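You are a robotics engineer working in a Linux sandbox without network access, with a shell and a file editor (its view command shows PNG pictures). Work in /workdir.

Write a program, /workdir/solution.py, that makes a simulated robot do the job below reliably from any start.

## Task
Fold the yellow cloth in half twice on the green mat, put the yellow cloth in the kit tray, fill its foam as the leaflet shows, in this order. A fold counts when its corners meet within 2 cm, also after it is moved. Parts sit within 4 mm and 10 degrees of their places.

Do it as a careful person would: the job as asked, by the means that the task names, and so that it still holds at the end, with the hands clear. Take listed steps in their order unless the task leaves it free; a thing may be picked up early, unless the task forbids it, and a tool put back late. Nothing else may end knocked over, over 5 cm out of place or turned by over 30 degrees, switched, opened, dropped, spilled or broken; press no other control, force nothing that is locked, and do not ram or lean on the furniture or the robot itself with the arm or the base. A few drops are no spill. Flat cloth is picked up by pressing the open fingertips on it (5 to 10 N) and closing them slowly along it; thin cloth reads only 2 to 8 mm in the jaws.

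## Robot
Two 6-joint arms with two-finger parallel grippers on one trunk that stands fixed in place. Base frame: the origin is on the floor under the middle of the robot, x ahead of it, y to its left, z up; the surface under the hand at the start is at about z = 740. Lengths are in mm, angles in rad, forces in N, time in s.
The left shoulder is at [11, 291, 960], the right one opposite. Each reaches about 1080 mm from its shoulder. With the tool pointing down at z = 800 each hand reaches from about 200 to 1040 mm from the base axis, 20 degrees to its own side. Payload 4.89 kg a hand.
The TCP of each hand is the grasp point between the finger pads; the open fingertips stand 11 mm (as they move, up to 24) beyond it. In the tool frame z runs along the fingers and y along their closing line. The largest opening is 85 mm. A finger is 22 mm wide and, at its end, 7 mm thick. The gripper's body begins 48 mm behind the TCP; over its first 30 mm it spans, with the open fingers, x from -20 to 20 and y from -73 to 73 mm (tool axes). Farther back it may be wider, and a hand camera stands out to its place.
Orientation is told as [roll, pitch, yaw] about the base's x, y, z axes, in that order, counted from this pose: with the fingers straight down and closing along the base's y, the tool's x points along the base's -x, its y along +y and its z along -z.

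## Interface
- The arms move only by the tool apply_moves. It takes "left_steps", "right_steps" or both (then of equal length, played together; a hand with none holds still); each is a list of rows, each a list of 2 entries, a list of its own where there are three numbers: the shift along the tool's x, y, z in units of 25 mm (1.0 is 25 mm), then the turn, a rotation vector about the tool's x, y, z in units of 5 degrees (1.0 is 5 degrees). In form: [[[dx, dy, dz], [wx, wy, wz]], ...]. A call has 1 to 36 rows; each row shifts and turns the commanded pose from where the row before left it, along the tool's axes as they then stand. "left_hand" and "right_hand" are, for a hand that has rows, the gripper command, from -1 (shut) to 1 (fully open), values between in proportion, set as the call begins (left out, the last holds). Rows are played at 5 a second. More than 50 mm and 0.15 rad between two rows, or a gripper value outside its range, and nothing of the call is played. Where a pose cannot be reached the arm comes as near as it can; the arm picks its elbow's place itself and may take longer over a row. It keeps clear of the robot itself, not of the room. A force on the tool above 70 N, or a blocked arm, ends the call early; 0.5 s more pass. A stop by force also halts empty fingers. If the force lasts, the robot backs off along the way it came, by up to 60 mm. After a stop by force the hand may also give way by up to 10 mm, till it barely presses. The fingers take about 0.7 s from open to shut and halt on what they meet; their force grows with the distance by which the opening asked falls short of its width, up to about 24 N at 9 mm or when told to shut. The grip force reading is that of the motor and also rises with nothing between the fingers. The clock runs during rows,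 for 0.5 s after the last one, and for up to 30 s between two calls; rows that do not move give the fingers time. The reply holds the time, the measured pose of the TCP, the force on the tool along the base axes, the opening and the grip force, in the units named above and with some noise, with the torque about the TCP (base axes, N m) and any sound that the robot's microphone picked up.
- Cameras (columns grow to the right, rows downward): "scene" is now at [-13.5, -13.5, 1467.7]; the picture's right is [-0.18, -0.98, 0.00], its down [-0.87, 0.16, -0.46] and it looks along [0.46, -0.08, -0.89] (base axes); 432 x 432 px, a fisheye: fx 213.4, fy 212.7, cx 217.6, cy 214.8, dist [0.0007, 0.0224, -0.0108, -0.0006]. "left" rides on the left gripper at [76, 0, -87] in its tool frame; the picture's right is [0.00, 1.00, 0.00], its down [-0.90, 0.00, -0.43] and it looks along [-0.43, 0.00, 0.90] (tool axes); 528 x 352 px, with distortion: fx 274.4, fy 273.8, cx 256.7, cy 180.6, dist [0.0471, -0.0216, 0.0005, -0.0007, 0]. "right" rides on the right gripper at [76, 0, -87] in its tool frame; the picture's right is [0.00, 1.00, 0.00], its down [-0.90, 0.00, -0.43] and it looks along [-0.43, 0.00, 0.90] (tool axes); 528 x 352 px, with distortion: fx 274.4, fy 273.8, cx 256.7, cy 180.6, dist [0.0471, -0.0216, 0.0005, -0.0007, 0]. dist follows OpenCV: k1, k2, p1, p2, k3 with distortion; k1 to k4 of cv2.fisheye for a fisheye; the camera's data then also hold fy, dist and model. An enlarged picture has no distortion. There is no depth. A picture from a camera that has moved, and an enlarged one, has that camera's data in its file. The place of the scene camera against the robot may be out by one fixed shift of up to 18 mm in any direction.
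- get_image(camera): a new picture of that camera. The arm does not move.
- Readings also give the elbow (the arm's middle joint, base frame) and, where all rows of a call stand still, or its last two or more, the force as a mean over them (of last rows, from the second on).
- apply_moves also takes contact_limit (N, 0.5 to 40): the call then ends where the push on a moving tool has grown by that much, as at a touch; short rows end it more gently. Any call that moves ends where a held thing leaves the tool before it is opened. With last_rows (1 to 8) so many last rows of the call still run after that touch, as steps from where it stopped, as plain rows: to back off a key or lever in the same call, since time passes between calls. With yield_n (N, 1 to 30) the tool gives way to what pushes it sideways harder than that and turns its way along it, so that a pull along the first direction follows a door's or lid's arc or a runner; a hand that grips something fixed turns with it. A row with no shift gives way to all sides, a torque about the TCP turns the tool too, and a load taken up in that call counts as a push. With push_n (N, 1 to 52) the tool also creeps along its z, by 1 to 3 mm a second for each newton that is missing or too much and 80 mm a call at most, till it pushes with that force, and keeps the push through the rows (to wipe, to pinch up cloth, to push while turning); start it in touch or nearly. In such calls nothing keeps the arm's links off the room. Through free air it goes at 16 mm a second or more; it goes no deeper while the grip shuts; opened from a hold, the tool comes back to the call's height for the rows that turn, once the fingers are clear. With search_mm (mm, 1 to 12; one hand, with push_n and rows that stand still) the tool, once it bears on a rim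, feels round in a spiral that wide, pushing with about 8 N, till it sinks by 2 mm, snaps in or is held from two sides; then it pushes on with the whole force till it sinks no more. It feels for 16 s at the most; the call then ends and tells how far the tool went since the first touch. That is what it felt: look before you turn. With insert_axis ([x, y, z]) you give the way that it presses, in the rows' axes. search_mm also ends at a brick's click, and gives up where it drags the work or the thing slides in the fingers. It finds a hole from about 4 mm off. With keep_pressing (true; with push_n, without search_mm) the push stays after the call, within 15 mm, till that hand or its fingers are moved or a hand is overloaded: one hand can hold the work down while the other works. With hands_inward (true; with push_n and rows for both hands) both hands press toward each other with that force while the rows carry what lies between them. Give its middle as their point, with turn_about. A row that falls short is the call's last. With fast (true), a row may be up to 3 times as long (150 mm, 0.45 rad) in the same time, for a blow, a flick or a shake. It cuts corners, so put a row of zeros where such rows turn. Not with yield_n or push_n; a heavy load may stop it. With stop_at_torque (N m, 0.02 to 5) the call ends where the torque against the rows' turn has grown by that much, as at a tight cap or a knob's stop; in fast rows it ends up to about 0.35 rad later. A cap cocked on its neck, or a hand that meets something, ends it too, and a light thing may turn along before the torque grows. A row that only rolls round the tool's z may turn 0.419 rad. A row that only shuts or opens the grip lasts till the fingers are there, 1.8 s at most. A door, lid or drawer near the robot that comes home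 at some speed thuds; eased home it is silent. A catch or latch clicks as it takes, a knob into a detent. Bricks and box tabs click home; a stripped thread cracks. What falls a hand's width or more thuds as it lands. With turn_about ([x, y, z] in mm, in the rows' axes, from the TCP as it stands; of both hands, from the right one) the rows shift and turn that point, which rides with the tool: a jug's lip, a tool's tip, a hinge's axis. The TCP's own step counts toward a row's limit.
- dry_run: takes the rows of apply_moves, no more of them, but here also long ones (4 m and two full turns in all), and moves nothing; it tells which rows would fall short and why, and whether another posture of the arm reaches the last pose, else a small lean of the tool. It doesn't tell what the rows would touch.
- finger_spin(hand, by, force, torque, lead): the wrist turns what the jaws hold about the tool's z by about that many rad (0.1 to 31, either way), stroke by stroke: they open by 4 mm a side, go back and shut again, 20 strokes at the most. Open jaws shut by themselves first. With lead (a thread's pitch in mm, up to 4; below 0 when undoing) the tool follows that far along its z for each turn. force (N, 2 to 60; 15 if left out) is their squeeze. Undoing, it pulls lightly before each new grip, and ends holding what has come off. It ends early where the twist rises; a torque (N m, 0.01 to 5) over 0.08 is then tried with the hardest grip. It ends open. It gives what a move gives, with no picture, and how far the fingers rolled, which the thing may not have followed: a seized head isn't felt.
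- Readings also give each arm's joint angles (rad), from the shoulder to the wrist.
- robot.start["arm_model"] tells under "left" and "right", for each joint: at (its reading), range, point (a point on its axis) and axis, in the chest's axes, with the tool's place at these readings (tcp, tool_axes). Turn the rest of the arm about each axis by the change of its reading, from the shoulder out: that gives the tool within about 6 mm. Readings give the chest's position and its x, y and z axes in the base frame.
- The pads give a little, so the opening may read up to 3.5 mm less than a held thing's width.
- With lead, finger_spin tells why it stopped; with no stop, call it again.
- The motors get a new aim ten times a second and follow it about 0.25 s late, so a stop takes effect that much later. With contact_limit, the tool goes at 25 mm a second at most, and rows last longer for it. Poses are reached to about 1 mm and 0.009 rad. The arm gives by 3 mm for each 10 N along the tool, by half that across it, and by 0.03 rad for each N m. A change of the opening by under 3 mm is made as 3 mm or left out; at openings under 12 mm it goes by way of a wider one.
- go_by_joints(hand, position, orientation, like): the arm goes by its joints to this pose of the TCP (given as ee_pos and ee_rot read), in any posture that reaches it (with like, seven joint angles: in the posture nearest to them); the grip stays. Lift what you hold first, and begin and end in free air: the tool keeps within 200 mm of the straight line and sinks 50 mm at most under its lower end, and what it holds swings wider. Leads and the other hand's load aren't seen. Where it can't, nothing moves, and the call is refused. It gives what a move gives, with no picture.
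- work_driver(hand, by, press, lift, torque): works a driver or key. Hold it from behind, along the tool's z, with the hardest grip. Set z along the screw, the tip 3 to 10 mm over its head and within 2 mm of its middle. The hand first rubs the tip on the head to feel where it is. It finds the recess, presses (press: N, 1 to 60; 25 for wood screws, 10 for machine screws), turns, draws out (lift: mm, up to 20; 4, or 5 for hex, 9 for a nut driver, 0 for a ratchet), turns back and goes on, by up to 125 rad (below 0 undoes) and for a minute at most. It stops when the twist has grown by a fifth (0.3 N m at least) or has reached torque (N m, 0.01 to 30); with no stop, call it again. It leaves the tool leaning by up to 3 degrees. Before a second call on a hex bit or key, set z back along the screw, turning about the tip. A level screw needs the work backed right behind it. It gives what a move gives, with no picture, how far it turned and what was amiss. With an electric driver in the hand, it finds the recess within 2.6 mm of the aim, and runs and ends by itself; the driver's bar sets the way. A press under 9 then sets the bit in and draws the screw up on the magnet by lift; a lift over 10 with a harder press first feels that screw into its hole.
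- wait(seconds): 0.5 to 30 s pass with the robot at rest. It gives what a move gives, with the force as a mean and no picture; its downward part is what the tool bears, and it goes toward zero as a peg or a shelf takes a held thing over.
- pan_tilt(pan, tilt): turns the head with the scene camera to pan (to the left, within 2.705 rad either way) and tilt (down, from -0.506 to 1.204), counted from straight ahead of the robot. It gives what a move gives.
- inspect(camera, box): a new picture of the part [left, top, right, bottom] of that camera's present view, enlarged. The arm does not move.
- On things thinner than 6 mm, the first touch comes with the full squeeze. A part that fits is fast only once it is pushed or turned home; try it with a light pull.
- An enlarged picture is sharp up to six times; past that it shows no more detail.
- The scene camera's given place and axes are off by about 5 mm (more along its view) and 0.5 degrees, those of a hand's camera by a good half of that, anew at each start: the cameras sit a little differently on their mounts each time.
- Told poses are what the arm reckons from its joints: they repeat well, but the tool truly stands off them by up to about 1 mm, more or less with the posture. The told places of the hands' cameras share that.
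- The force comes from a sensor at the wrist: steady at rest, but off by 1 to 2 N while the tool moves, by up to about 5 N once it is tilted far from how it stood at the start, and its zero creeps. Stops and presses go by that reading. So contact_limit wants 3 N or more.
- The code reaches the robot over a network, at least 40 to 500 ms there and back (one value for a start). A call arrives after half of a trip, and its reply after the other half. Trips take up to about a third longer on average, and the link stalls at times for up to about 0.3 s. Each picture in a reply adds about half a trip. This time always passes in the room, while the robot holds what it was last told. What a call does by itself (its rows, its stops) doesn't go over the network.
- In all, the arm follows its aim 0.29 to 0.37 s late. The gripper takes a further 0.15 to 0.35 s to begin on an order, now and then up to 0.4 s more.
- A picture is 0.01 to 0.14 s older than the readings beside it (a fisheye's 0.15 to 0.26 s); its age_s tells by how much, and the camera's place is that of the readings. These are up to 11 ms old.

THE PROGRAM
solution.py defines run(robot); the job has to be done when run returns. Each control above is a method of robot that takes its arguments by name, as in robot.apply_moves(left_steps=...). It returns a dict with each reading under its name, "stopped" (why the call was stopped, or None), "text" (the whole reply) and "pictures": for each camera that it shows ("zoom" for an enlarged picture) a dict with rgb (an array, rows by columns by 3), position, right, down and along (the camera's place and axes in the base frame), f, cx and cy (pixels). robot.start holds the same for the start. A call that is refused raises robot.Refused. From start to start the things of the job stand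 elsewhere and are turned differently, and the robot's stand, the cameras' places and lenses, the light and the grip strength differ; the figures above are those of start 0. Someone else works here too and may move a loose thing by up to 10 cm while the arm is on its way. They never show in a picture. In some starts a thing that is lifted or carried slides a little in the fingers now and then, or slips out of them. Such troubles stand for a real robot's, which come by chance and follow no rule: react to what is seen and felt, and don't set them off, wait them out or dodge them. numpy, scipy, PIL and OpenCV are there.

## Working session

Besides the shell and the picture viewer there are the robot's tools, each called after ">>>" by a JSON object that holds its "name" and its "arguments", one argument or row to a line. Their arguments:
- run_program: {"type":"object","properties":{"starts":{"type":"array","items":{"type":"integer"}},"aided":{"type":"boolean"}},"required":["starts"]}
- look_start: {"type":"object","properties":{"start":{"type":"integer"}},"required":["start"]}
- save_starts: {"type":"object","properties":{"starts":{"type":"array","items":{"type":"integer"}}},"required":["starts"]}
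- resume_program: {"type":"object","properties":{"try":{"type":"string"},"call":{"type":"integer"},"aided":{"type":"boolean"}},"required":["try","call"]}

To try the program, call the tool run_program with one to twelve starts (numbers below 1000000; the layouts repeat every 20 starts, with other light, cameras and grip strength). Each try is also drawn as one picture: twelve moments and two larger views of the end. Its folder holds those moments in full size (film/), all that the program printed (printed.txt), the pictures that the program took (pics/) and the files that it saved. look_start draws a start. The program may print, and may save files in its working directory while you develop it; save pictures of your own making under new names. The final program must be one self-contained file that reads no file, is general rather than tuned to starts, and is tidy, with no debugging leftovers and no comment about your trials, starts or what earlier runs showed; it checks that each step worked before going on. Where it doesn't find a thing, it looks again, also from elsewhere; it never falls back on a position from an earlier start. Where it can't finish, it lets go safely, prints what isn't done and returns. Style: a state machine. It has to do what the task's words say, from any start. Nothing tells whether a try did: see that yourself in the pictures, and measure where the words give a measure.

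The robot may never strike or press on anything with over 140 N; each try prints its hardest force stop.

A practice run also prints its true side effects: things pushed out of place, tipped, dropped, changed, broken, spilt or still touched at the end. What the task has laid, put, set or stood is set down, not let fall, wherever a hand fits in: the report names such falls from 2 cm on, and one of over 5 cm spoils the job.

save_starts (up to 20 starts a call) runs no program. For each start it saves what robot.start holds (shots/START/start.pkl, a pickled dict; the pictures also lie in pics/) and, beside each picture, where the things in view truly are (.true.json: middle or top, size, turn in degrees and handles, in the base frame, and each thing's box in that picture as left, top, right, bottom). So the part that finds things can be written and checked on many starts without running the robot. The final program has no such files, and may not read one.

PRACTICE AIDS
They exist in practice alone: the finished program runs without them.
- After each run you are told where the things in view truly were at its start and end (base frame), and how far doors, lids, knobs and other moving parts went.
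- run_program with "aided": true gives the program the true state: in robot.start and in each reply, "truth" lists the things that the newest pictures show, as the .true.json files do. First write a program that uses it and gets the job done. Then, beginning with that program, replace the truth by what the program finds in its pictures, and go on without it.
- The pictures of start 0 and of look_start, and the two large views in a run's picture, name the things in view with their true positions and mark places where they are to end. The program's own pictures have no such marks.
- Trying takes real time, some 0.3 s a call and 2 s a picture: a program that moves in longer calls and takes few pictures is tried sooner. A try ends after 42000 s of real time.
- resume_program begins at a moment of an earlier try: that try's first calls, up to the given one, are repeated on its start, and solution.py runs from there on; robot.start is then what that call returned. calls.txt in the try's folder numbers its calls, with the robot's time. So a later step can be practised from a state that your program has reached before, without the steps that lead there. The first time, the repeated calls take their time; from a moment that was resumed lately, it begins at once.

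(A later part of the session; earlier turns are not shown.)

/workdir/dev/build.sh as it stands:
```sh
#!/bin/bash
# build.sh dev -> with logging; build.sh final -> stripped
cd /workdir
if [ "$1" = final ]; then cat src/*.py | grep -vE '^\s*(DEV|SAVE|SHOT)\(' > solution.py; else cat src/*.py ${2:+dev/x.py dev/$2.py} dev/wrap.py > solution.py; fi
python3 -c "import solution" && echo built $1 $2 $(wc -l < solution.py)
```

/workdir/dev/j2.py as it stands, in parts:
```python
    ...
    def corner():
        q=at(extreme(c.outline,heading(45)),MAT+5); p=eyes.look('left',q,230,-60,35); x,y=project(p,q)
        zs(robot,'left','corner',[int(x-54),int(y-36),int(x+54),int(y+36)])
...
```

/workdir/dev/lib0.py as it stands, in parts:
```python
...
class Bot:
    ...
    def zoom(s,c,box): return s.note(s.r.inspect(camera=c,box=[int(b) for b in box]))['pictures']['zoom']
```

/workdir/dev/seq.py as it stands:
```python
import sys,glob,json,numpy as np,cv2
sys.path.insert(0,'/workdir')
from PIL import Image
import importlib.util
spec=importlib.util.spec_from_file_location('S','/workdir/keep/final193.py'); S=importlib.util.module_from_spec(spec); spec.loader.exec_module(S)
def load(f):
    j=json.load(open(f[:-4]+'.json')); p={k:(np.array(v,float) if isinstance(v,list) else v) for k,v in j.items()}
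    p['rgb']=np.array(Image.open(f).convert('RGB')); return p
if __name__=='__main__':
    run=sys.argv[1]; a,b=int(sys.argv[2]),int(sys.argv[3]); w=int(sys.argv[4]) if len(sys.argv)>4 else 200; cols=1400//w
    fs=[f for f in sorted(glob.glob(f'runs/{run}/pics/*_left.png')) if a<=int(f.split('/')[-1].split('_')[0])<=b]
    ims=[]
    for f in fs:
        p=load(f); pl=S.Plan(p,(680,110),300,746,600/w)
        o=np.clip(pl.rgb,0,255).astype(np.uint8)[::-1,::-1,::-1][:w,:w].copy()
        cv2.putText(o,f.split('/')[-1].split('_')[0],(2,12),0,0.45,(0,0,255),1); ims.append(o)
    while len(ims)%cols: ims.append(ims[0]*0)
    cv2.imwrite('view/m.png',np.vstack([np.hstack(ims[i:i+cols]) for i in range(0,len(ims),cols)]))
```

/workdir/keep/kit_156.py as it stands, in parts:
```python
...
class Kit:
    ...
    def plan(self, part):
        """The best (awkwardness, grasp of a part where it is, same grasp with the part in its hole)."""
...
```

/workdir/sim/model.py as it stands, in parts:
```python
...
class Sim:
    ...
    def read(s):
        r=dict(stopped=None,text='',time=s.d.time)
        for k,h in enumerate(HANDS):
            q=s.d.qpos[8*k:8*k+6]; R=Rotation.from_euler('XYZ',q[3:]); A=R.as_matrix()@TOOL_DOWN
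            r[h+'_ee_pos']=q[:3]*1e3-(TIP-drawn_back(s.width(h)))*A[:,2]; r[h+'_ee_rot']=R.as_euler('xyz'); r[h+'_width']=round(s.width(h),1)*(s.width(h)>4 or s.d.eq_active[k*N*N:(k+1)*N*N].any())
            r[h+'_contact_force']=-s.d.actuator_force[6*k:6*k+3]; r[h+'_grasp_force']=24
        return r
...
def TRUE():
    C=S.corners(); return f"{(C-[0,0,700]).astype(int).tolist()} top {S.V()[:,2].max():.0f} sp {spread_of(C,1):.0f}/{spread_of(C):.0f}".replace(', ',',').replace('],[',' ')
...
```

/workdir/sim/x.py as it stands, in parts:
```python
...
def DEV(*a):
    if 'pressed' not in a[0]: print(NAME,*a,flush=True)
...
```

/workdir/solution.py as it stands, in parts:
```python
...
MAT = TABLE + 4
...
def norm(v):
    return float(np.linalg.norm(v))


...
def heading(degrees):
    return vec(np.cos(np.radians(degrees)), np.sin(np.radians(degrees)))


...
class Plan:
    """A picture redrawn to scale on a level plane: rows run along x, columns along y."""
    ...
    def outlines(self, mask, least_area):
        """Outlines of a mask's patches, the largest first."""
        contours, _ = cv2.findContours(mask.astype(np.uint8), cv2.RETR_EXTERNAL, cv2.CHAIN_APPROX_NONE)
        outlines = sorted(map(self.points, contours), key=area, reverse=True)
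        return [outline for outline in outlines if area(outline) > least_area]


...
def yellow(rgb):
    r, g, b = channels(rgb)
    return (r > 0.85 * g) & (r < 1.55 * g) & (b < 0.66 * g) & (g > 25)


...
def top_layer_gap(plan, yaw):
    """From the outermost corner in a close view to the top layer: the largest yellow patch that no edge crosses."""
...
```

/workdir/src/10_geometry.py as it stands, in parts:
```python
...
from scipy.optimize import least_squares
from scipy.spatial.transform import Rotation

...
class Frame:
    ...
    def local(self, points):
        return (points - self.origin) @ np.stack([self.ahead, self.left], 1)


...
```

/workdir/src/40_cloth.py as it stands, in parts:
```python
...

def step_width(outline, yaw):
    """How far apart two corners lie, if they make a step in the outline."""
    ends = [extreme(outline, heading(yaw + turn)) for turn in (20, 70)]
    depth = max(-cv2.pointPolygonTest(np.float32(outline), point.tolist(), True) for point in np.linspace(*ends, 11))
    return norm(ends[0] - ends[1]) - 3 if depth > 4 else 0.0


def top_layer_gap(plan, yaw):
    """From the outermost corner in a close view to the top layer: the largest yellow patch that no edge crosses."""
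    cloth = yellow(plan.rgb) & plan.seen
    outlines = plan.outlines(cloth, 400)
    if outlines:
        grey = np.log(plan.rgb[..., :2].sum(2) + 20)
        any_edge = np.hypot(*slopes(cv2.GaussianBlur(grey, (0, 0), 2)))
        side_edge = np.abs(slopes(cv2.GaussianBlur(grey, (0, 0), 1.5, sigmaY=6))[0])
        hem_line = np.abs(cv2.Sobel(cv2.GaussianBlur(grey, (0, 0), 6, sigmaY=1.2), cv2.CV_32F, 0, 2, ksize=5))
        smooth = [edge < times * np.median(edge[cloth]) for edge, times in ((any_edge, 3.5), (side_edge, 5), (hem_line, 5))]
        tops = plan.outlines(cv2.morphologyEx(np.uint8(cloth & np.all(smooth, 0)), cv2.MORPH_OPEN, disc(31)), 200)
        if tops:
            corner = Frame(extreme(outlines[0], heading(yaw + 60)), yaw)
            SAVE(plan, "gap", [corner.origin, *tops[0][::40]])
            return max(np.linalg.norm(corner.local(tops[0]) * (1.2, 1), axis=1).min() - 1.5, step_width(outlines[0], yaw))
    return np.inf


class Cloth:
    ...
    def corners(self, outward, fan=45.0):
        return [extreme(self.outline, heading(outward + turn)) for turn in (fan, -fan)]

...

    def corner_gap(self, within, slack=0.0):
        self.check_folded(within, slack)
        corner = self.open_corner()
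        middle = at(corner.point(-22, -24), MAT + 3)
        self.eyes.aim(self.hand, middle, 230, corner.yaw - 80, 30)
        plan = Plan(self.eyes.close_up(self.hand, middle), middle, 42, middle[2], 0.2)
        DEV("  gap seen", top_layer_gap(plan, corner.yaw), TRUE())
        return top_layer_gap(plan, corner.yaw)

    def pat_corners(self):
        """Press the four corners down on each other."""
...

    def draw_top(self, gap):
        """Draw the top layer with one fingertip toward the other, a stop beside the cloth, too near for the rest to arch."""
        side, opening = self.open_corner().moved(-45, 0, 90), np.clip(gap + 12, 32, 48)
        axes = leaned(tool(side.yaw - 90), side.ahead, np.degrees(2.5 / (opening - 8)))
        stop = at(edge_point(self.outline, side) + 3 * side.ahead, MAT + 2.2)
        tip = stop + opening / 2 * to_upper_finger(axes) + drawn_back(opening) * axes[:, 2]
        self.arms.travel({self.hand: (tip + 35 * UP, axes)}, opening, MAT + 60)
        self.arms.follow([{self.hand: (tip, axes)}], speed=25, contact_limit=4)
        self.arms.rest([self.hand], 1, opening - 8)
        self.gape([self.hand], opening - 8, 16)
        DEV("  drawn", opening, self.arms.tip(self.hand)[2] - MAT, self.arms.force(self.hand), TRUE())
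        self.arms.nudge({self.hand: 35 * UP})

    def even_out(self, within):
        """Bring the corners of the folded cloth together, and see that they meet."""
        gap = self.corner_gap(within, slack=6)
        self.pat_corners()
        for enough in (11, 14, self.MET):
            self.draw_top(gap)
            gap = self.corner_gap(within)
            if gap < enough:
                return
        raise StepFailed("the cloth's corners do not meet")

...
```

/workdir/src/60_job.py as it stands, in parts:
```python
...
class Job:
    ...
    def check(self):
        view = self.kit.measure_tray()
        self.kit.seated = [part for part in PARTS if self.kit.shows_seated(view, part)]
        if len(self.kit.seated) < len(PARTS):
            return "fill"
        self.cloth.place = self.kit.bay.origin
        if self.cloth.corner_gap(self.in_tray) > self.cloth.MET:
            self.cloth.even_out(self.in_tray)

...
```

```bash
cd /workdir && python3 dev/t_step2.py 176 179 182 187 203 205 | tail -25; cat > dev/t_step3.py <<'E'
import sys,glob,os,pickle,numpy as np
sys.path[:0]=['/workdir','/workdir/dev']
import solution; from solution import *
from seq import load
from scipy.signal import find_peaks
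def stairs(o,yaw,prom=1.0,back=20):
    reach=o@heading(yaw+45); o=np.roll(o,-np.argmin(reach),0); reach=o@heading(yaw+45)
    tips=o[find_peaks(reach,height=reach.max()-back,prominence=prom)[0]]
    return max(norm(a-b) for a in tips for b in tips),len(tips)
if __name__=='__main__':
    D=pickle.load(open('data/steps2.pkl','rb')); print(len(D))
    for f,(o,C,g) in D.items():
        sp=max(norm((a-b)[:2]) for a in C for b in C)
        r=[stairs(o,0,p) for p in (0.6,1.0,1.5)]
        if max(x[0] for x in r)>max(g+1,13) or (sp>19 and g<18): print(f[5:-4],'true',round(sp,1),'seen',round(g,1),'|',[(round(float(a),1),n) for a,n in r], 'z',(C[:,2]-744).astype(int))
    for f in sorted(glob.glob('runs/218_*/pics/*zoom.png')+glob.glob('runs/206_*/pics/*zoom.png')):
        p=load(f); h,w=p['rgb'].shape[:2]; ray=p['along']+p['right']*(w/2-p['cx'])/p['f']+p['down']*(h/2-p['cy'])/p['f']; c=p['position']+ray*(MAT+3-p['position'][2])/ray[2]
        pl=Plan(p,c,42,MAT+3,0.2); o=pl.outlines(yellow(pl.rgb)&pl.seen,400)
        if o:
            g=top_layer_gap(pl,0); r=[stairs(o[0],0,p) for p in (0.6,1.0,1.5)]
            if max(x[0] for x in r)>max(g+1,10): print(f[5:-4],'seen',round(g,1),[(round(float(a),1),n) for a,n in r])
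E
python3 dev/t_step3.py
```

```text
187_start108/p145 16 seen 14 | 19 3.6
176_start39/p217 19 seen 12 | 21 3.6
178_start69/p057 20 seen 7 | 12 3.5
182_start48/p149 15 seen 17 | 20 3.4
179_start69/p380 35 seen 35 | 20 3.4
187_start107/p211 22 seen 13 | 21 3.3
182_start54/p480 11 seen 9 | 15 3.3
158_start45/p148 15 seen 15 | 20 3.3
179_start29/p149 11 seen 5 | 24 3.1
182_start51/p176 30 seen 8 | 25 2.6
179_start29/p188 21 seen 10 | 21 2.1
178_start69/p069 28 seen 3 | 10 1.5
153_start19/p177 36 seen 2 | 22 1.0
158_start44/p190 23 seen 14 | 5 0.8
152_start4/p467 20 seen 17 | 3 0.6
179_start29/p200 24 seen 3 | 24 0.4
158_start44/p228 24 seen 17 | 3 0.1
158_start44/p388 24 seen 17 | 2 0.1
187_start107/p226 23 seen 13 | 1 0.0
158_start44/p377 24 seen 18 | 2 0.0
158_start44/p239 24 seen 17 | 2 0.0
158_start51/p230 21 seen 17 | 1 0.0
158_start51/p379 20 seen 16 | 1 0.0
158_start51/p368 21 seen 17 | 1 0.0
158_start51/p219 21 seen 17 | 1 0.0
364
152_start0/p343 true 14.3 seen 14.3 | [(16.0, 2), (0.0, 1), (0.0, 1)] z [1 6 4 2]
152_start0/p481 true 14.3 seen 14.3 | [(15.6, 2), (0.0, 1), (0.0, 1)] z [1 6 4 2]
152_start4/p467 true 20.0 seen 17.2 | [(2.8, 2), (2.8, 2), (2.8, 2)] z [1 7 6 1]
152_start4/p516 true 19.1 seen 14.6 | [(0.0, 1), (0.0, 1), (0.0, 1)] z [1 7 8 2]
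152_start4/p654 true 19.1 seen 14.0 | [(0.0, 1), (0.0, 1), (0.0, 1)] z [1 7 8 2]
152_start5/p159 true 15.6 seen 11.1 | [(16.2, 4), (16.2, 4), (16.2, 4)] z [1 3 4 3]
153_start1/p422 true 8.1 seen 11.2 | [(13.4, 3), (0.0, 1), (0.0, 1)] z [10  1  1 10]
153_start1/p577 true 8.1 seen 11.2 | [(14.0, 4), (0.0, 1), (0.0, 1)] z [10  1  1 10]
153_start1/p588 true 8.1 seen 11.2 | [(13.4, 4), (0.0, 1), (0.0, 1)] z [10  1  1 10]
153_start12/p146 true 11.2 seen 12.7 | [(14.1, 3), (14.1, 3), (14.1, 2)] z [ 1 10  4  3]
153_start19/p177 true 36.1 seen 1.9 | [(18.4, 4), (1.4, 3), (1.4, 3)] z [1 2 5 3]
153_start2/p156 true 13.6 seen 13.7 | [(15.6, 2), (15.6, 2), (15.6, 2)] z [1 5 5 3]
153_start7/p177 true 12.0 seen 8.8 | [(14.6, 3), (7.6, 2), (7.6, 2)] z [1 4 4 2]
153_start8/p527 true 20.0 seen 10.3 | [(0.0, 1), (0.0, 1), (0.0, 1)] z [ 9  6 16 15]
153_start9/p153 true 19.2 seen 10.0 | [(14.9, 4), (14.9, 4), (14.9, 4)] z [ 1 11  6  3]
153_start9/p191 true 13.9 seen 15.6 | [(19.3, 2), (19.3, 2), (19.3, 2)] z [ 1 11  3  1]
153_start9/p203 true 12.2 seen 13.6 | [(17.9, 3), (17.9, 3), (17.9, 3)] z [ 1 11  3  1]
153_start9/p341 true 12.2 seen 13.9 | [(17.9, 3), (17.9, 3), (17.9, 3)] z [ 1 11  3  1]
153_start9/p352 true 12.2 seen 13.2 | [(17.3, 3), (17.3, 3), (17.3, 3)] z [ 1 11  3  1]
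158_start40/p477 true 11.7 seen 12.0 | [(14.4, 3), (14.4, 3), (0.0, 1)] z [5 3 9 7]
158_start40/p614 true 11.7 seen 11.3 | [(13.9, 2), (13.9, 2), (0.0, 1)] z [5 3 9 7]
158_start44/p179 true 27.7 seen 18.4 | [(34.0, 3), (34.0, 3), (0.0, 1)] z [1 6 3 2]
158_start44/p190 true 23.3 seen 13.7 | [(31.4, 4), (0.0, 1), (0.0, 1)] z [1 6 3 2]
158_start44/p228 true 23.8 seen 17.5 | [(0.0, 1), (0.0, 1), (0.0, 1)] z [1 6 3 1]
158_start44/p239 true 23.8 seen 16.6 | [(0.0, 1), (0.0, 1), (0.0, 1)] z [1 6 3 1]
158_start44/p377 true 23.8 seen 17.9 | [(0.0, 1), (0.0, 1), (0.0, 1)] z [1 6 3 1]
158_start44/p388 true 23.8 seen 16.7 | [(0.8, 2), (0.8, 2), (0.8, 2)] z [1 6 3 1]
158_start45/p198 true 12.0 seen 11.8 | [(13.1, 2), (13.1, 2), (0.0, 1)] z [1 5 1 1]
158_start45/p336 true 11.0 seen 11.7 | [(13.1, 2), (13.1, 2), (0.0, 1)] z [1 5 1 1]
158_start51/p219 true 21.2 seen 17.2 | [(0.0, 1), (0.0, 1), (0.0, 1)] z [1 7 4 3]
158_start51/p230 true 21.1 seen 17.2 | [(0.0, 1), (0.0, 1), (0.0, 1)] z [1 7 4 3]
158_start51/p368 true 21.1 seen 17.2 | [(0.0, 1), (0.0, 1), (0.0, 1)] z [1 7 4 3]
158_start51/p379 true 20.1 seen 16.4 | [(0.6, 2), (0.6, 2), (0.6, 2)] z [1 7 4 3]
158_start54/p214 true 15.7 seen 9.9 | [(16.1, 3), (0.0, 1), (0.0, 1)] z [1 2 2 2]
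158_start54/p253 true 17.5 seen 15.9 | [(19.6, 3), (0.6, 2), (0.6, 2)] z [1 4 3 1]
158_start54/p264 true 18.7 seen 15.9 | [(19.1, 2), (0.0, 1), (0.0, 1)] z [1 4 3 1]
158_start54/p401 true 18.7 seen 15.9 | [(18.9, 2), (0.0, 1), (0.0, 1)] z [1 4 3 1]
158_start54/p412 true 18.7 seen 15.7 | [(19.1, 2), (0.0, 1), (0.0, 1)] z [1 4 3 1]
158_start57/p326 true 14.3 seen 11.6 | [(13.2, 3), (0.0, 1), (0.0, 1)] z [1 5 3 1]
176_start23/p230 true 17.3 seen 16.2 | [(19.4, 2), (19.4, 2), (0.0, 1)] z [1 8 5 3]
176_start23/p281 true 14.3 seen 11.1 | [(14.0, 3), (0.0, 1), (0.0, 1)] z [1 3 2 1]
176_start24/p308 true 14.9 seen 11.8 | [(14.3, 3), (14.3, 3), (14.3, 3)] z [1 4 4 3]
176_start39/p217 true 18.9 seen 11.8 | [(15.5, 2), (15.5, 2), (15.5, 2)] z [3 2 6 5]
176_start39/p279 true 16.4 seen 7.7 | [(13.4, 3), (13.4, 3), (13.4, 3)] z [1 3 3 2]
178_start69/p057 true 20.0 seen 6.9 | [(11.2, 2), (11.2, 2), (11.2, 2)] z [1 1 2 2]
178_start69/p069 true 27.7 seen 2.7 | [(8.7, 2), (8.7, 2), (8.7, 2)] z [1 1 3 2]
179_start29/p149 true 11.2 seen 5.3 | [(14.2, 2), (14.2, 2), (14.2, 2)] z [ 1 11  1  3]
179_start29/p188 true 21.1 seen 9.9 | [(17.1, 4), (17.1, 4), (10.5, 3)] z [1 7 1 1]
179_start29/p200 true 23.6 seen 3.0 | [(14.8, 2), (14.8, 2), (0.0, 1)] z [1 2 1 1]
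179_start68/p233 true 12.0 seen 12.1 | [(14.2, 4), (14.2, 3), (14.2, 3)] z [1 4 4 2]
179_start68/p245 true 13.6 seen 10.9 | [(14.3, 3), (14.3, 2), (14.3, 2)] z [1 3 1 1]
179_start70/p148 true 17.1 seen 16.4 | [(18.2, 2), (18.2, 2), (18.2, 2)] z [1 4 3 3]
182_start48/p149 true 15.2 seen 17.1 | [(18.3, 3), (18.3, 3), (18.3, 3)] z [1 7 7 3]
182_start48/p164 true 12.5 seen 9.1 | [(13.2, 2), (13.2, 2), (13.2, 2)] z [1 5 3 3]
182_start51/p161 true 34.0 seen 20.1 | [(34.1, 2), (0.0, 1), (0.0, 1)] z [1 5 4 3]
182_start51/p176 true 29.8 seen 7.8 | [(0.0, 1), (0.0, 1), (0.0, 1)] z [1 2 4 2]
182_start54/p166 true 26.4 seen 19.5 | [(26.1, 3), (26.1, 3), (26.1, 3)] z [ 1 11  3  6]
182_start54/p181 true 28.8 seen 9.9 | [(28.6, 4), (28.6, 4), (28.6, 3)] z [1 2 1 6]
182_start54/p216 true 31.1 seen 14.5 | [(30.9, 2), (30.9, 2), (30.9, 2)] z [1 4 1 6]
182_start54/p231 true 32.8 seen 7.6 | [(33.6, 3), (33.6, 3), (33.6, 3)] z [1 3 1 5]
182_start54/p465 true 18.0 seen 17.2 | [(19.0, 2), (19.0, 2), (19.0, 2)] z [12 10  3  1]
182_start54/p519 true 9.4 seen 12.0 | [(14.5, 3), (14.5, 2), (0.0, 1)] z [11 12  3  1]
182_start66/p174 true 13.0 seen 8.5 | [(13.6, 3), (13.6, 3), (13.6, 3)] z [2 4 4 3]
182_start68/p253 true 17.1 seen 18.7 | [(19.9, 3), (19.9, 3), (19.9, 3)] z [1 6 5 1]
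182_start69/p147 true 45.5 seen 30.5 | [(52.1, 3), (52.1, 3), (52.1, 3)] z [ 1 14  6  1]
182_start91/p211 true 13.0 seen 11.3 | [(13.7, 3), (0.0, 1), (0.0, 1)] z [1 4 3 1]
187_start101/p281 true 11.7 seen 10.7 | [(13.2, 3), (13.2, 3), (5.2, 2)] z [1 4 5 1]
187_start107/p157 true 24.7 seen 15.1 | [(25.2, 3), (0.0, 1), (0.0, 1)] z [1 4 3 2]
187_start107/p172 true 19.3 seen 7.0 | [(0.0, 1), (0.0, 1), (0.0, 1)] z [1 2 3 2]
187_start107/p211 true 22.0 seen 12.7 | [(21.7, 4), (18.3, 3), (18.3, 3)] z [1 1 1 2]
187_start107/p226 true 22.8 seen 13.3 | [(29.7, 5), (29.7, 5), (0.0, 1)] z [1 5 1 3]
187_start108/p145 true 15.7 seen 13.9 | [(17.9, 2), (17.9, 2), (17.9, 2)] z [1 5 4 2]
187_start29/p139 true 23.5 seen 22.0 | [(23.7, 2), (23.7, 2), (23.7, 2)] z [1 2 5 2]
187_start29/p154 true 13.0 seen 10.0 | [(13.4, 2), (13.4, 2), (13.4, 2)] z [1 2 4 2]
205_start142/p164 true 20.6 seen 19.0 | [(22.5, 3), (22.5, 3), (22.5, 3)] z [1 4 7 1]
205_start142/p179 true 14.2 seen 11.2 | [(15.8, 3), (11.9, 2), (11.9, 2)] z [1 4 5 1]
206_start173/pics/181_zoom seen 22.6 [(24.4, 2), (24.4, 2), (24.4, 2)]
206_start173/pics/197_zoom seen 10.2 [(13.4, 3), (13.4, 3), (13.4, 3)]
206_start184/pics/386_zoom seen 9.0 [(10.2, 3), (10.2, 3), (0.0, 1)]
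218_start200/pics/180_zoom seen 15.4 [(17.8, 2), (17.8, 2), (17.8, 2)]
218_start201/pics/288_zoom seen 7.5 [(12.3, 3), (8.6, 2), (8.6, 2)]
218_start202/pics/340_zoom seen 1.9 [(11.0, 2), (11.0, 2), (11.0, 2)]
218_start202/pics/484_zoom seen 1.9 [(11.3, 2), (11.3, 2), (11.3, 2)]
218_start203/pics/327_zoom seen 9.8 [(18.9, 4), (18.9, 4), (18.9, 3)]
218_start203/pics/343_zoom seen 9.8 [(18.9, 3), (18.9, 3), (18.9, 2)]
218_start203/pics/487_zoom seen 9.4 [(18.6, 4), (18.6, 4), (18.6, 2)]
218_start204/pics/408_zoom seen 20.1 [(23.5, 3), (23.5, 2), (23.5, 2)]
218_start204/pics/423_zoom seen 15.3 [(19.6, 3), (19.6, 3), (19.6, 3)]
218_start204/pics/436_zoom seen 13.2 [(18.5, 3), (18.5, 3), (18.5, 3)]
218_start204/pics/479_zoom seen 12.8 [(15.7, 2), (15.7, 2), (15.7, 2)]
218_start204/pics/494_zoom seen 7.7 [(10.3, 3), (10.3, 3), (10.3, 3)]
218_start204/pics/637_zoom seen 7.9 [(10.6, 2), (10.6, 2), (10.6, 2)]
218_start205/pics/224_zoom seen 10.4 [(13.0, 2), (13.0, 2), (0.0, 1)]
218_start205/pics/241_zoom seen 8.8 [(10.3, 3), (0.0, 1), (0.0, 1)]
218_start205/pics/388_zoom seen 7.3 [(10.2, 3), (0.0, 1), (0.0, 1)]
218_start206/pics/260_zoom seen 5.7 [(10.5, 4), (10.5, 2), (10.5, 2)]
218_start208/pics/181_zoom seen 10.1 [(11.7, 2), (11.7, 2), (11.7, 2)]
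218_start209/pics/241_zoom seen 2.1 [(10.3, 2), (10.3, 2), (0.0, 1)]
218_start210/pics/185_zoom seen 15.4 [(17.0, 2), (17.0, 2), (17.0, 2)]
218_start211/pics/203_zoom seen 23.6 [(33.5, 4), (15.6, 2), (15.6, 2)]
218_start211/pics/219_zoom seen 8.9 [(10.6, 2), (10.6, 2), (10.6, 2)]
218_start211/pics/262_zoom seen 10.9 [(13.5, 3), (13.5, 3), (0.6, 2)]
218_start211/pics/278_zoom seen 2.1 [(18.5, 3), (18.5, 2), (18.5, 2)]
218_start211/pics/425_zoom seen 2.4 [(18.8, 3), (18.8, 2), (18.8, 2)]
```

```bash
cd /workdir && python3 - <<'E'
def sub(p,old,new):
    s=open(p).read(); assert s.count(old)==1,(p,old); open(p,'w').write(s.replace(old,new))
C='src/40_cloth.py'
sub('src/10_geometry.py','from scipy.spatial.transform','from scipy.signal import find_peaks\nfrom scipy.spatial.transform')
s=open(C).read(); a=s.index('def step_width'); b=s.index('    cloth = yellow(plan.rgb) & plan.seen')
s=s[:a]+'''def corner_spread(outline, yaw):
    """How far apart the corners lie that stand out of the outline like stairs."""
    outline = np.roll(outline, -np.argmin(outline @ heading(yaw + 45)), 0)
    reach = outline @ heading(yaw + 45)
    tips = outline[find_peaks(reach, height=reach.max() - 20, prominence=1)[0]]
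    return max(norm(one - other) for one, other in product(tips, tips))


def gaps_in(plan, yaw):
    """In a close view: how far the top layer lags behind the outermost corner, and the spread of the corners.

    The top layer is the largest yellow patch that no edge crosses.
    """
'''+s[b:]
open(C,'w').write(s)
sub(C,'''            return max(np.linalg.norm(corner.local(tops[0]) * (1.2, 1), axis=1).min() - 1.5, step_width(outlines[0], yaw))
    return np.inf
''','''            return np.linalg.norm(corner.local(tops[0]) * (1.2, 1), axis=1).min() - 1.5, corner_spread(outlines[0], yaw)
    return np.inf, np.inf
''')
sub(C,'def corner_gap(self','def corner_gaps(self')
sub(C,'''        DEV("  gap seen", top_layer_gap(plan, corner.yaw), TRUE())
        return top_layer_gap(plan, corner.yaw)''','''        DEV("  gap seen", *gaps_in(plan, corner.yaw), TRUE())
        return gaps_in(plan, corner.yaw)''')
sub(C,'def draw_top(self, gap)','def draw_top(self, lag)')
sub(C,'np.clip(gap + 12, 32, 48)','np.clip(lag + 12, 32, 48)')
sub(C,'''        gap = self.corner_gap(within, slack=6)
        self.pat_corners()
        for enough in (11, 14, self.MET):
            self.draw_top(gap)
            gap = self.corner_gap(within)
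            if gap < enough:
''','''        lag, _ = self.corner_gaps(within, slack=6)
        self.pat_corners()
        for enough in (11, 14, self.MET):
            self.draw_top(lag)
            lag, spread = self.corner_gaps(within)
            if lag < enough and spread < self.MET:
''')
sub('src/60_job.py','if self.cloth.corner_gap(self.in_tray) > self.cloth.MET:','if max(self.cloth.corner_gaps(self.in_tray)) > self.cloth.MET + 1:')
E
bash dev/build.sh final && cp solution.py keep/final219.py && rm -rf keep/src219 && cp -r src keep/src219 && diff keep/final218.py solution.py; grep -nE "corner_gap\b|top_layer_gap|step_width|DEV|SAVE" solution.py; python3 dev/unused.py | grep -v lies_open
cat > dev/t_step4.py <<'E'
import sys,glob
sys.path[:0]=['/workdir','/workdir/dev']
from solution import *
from seq import load
for d in sorted(x for g in sys.argv[1:] for x in glob.glob(f'runs/{g}_*')):
    r=[]
    for f in sorted(glob.glob(d+'/pics/*zoom.png'),key=lambda f:int(f.split('/')[-1].split('_')[0])):
        p=load(f); h,w=p['rgb'].shape[:2]; ray=p['along']+p['right']*(w/2-p['cx'])/p['f']+p['down']*(h/2-p['cy'])/p['f']; c=p['position']+ray*(MAT+3-p['position'][2])/ray[2]
        r.append('%.0f/%.0f'%gaps_in(Plan(p,c,42,MAT+3,0.2),0))
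    print(d[5:],*r)
E
python3 dev/t_step4.py 188 193 194 206 218
```

```text
built final 1663
12a13
> from scipy.signal import find_peaks
616,620c617,622
< def step_width(outline, yaw):
<     """How far apart two corners lie, if they make a step in the outline."""
<     ends = [extreme(outline, heading(yaw + turn)) for turn in (20, 70)]
<     depth = max(-cv2.pointPolygonTest(np.float32(outline), point.tolist(), True) for point in np.linspace(*ends, 11))
<     return norm(ends[0] - ends[1]) - 3 if depth > 4 else 0.0
---
> def corner_spread(outline, yaw):
>     """How far apart the corners lie that stand out of the outline like stairs."""
>     outline = np.roll(outline, -np.argmin(outline @ heading(yaw + 45)), 0)
>     reach = outline @ heading(yaw + 45)
>     tips = outline[find_peaks(reach, height=reach.max() - 20, prominence=1)[0]]
>     return max(norm(one - other) for one, other in product(tips, tips))
623,624c625,629
< def top_layer_gap(plan, yaw):
<     """From the outermost corner in a close view to the top layer: the largest yellow patch that no edge crosses."""
---
> def gaps_in(plan, yaw):
>     """In a close view: how far the top layer lags behind the outermost corner, and the spread of the corners.
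> 
>     The top layer is the largest yellow patch that no edge crosses.
>     """
636,637c641,642
<             return max(np.linalg.norm(corner.local(tops[0]) * (1.2, 1), axis=1).min() - 1.5, step_width(outlines[0], yaw))
<     return np.inf
---
>             return np.linalg.norm(corner.local(tops[0]) * (1.2, 1), axis=1).min() - 1.5, corner_spread(outlines[0], yaw)
>     return np.inf, np.inf
942c947
<     def corner_gap(self, within, slack=0.0):
---
>     def corner_gaps(self, within, slack=0.0):
948c953
<         return top_layer_gap(plan, corner.yaw)
---
>         return gaps_in(plan, corner.yaw)
958c963
<     def draw_top(self, gap):
---
>     def draw_top(self, lag):
960c965
<         side, opening = self.open_corner().moved(-45, 0, 90), np.clip(gap + 12, 32, 48)
---
>         side, opening = self.open_corner().moved(-45, 0, 90), np.clip(lag + 12, 32, 48)
972c977
<         gap = self.corner_gap(within, slack=6)
---
>         lag, _ = self.corner_gaps(within, slack=6)
975,977c980,982
<             self.draw_top(gap)
<             gap = self.corner_gap(within)
<             if gap < enough:
---
>             self.draw_top(lag)
>             lag, spread = self.corner_gaps(within)
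>             if lag < enough and spread < self.MET:
1625c1630
<         if self.cloth.corner_gap(self.in_tray) > self.cloth.MET:
---
>         if max(self.cloth.corner_gaps(self.in_tray)) > self.cloth.MET + 1:
unused def release 1587
unused def fill 1619
unused def check 1624
default never overridden bluntness depth
longest 144
188_start120 17/1 8/3 9/0 6/0 7/0
188_start121 15/0 6/7 8/11 5/5 3/6
188_start122 12/14 5/11 7/0 5/0 5/0
188_start123 12/0 4/0 9/8 4/5 3/4
188_start124 11/14 5/15 10/12 6/7 6/7
188_start125 13/0 7/0 10/9 7/6 7/6
188_start126 20/0 4/0 10/9 6/0 8/0
188_start127 20/29 11/0 16/0 12/0 11/0 12/1
188_start128 20/20 9/11 8/0 6/0 3/4
188_start129 13/0 6/0 13/1 4/0 3/0
193_start130 24/0 4/7 10/1 8/11 8/11
193_start131 25/5 7/6 11/0 6/0 9/1
193_start132 18/24 7/14 7/12 5/7 5/7
193_start133 14/0 5/0 6/1 4/0 4/1
193_start134 20/6 9/5 11/0 5/0 5/1
193_start135 17/19 11/15 10/14 14/13 9/12 9/13
193_start136 10/0 3/0 7/8 3/0 4/0
193_start137 12/0 5/9 8/1 3/0 4/1
193_start138 10/0 8/14 9/12 4/7 4/7
193_start139 11/12 4/6 7/9 4/7 4/7
193_start140 16/8 5/6 10/0 7/0 5/0
193_start141 16/16 7/10 10/11 3/5 3/6
194_start142 9/0 3/0 8/0 4/6 4/6
194_start143
194_start144 32/0 15/0 14/1 11/0 12/0 6/9 6/8
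194_start145 15/16 8/6 9/11 3/5 3/0
194_start146 18/0 6/0 10/5 5/1 5/1
194_start147 15/19 6/11 1/0 1/13 1/13
194_start148 14/16 4/9 6/0 3/3 3/2
194_start149 9/11 4/8 7/9 4/6 4/6
194_start157 18/20 8/11 10/12 5/8 6/8
194_start162 9/0 5/0 6/0 2/0 2/0
194_start166 16/0 6/0 8/0 6/0 6/0
194_start169 17/22 7/11 11/13 7/11 6/10
206_start171 12/0 4/0 6/0 5/6 8/6
206_start173 23/24 10/13 11/0 6/7 5/7
206_start174 20/0 10/0 13/14 8/9 8/9
206_start176 13/0 9/0 9/0 5/0 9/0
206_start177 13/0 9/6 9/0 7/0 9/0 7/0 7/0
206_start179 18/18 5/7 5/7 2/4 2/4
206_start180 18/15 6/8 8/1 3/1 4/1
206_start181 17/10 11/9 10/0 7/0 6/0
206_start182 11/0 5/1 8/0 5/0 4/0
206_start183 14/0 4/5 8/9 4/0 6/0
206_start184 11/0 6/0 9/10 6/7 6/8
206_start186 25/0 10/0 13/4 8/6 11/5
218_start200 15/18 4/0 6/0 5/0 5/0
218_start201 16/16 8/9 9/0 5/0 5/1
218_start202 14/1 5/1 2/0 2/11 2/11
218_start203 15/0 4/4 10/19 10/19 9/19
218_start204 20/23 15/20 13/18 13/16 8/10 8/11
218_start205 20/0 7/0 10/13 9/0 7/0
218_start206 25/25 6/10 7/10 4/4 3/4
218_start207 20/0 14/0 11/0 16/0 13/0 12/0 12/0
218_start208 10/12 5/8 8/1 4/1 4/0
218_start209 13/0 5/0 2/10 7/8 6/0
218_start210 15/17 6/9 12/0 7/0 4/0
218_start211 24/16 9/11 11/14 2/19 2/19
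```

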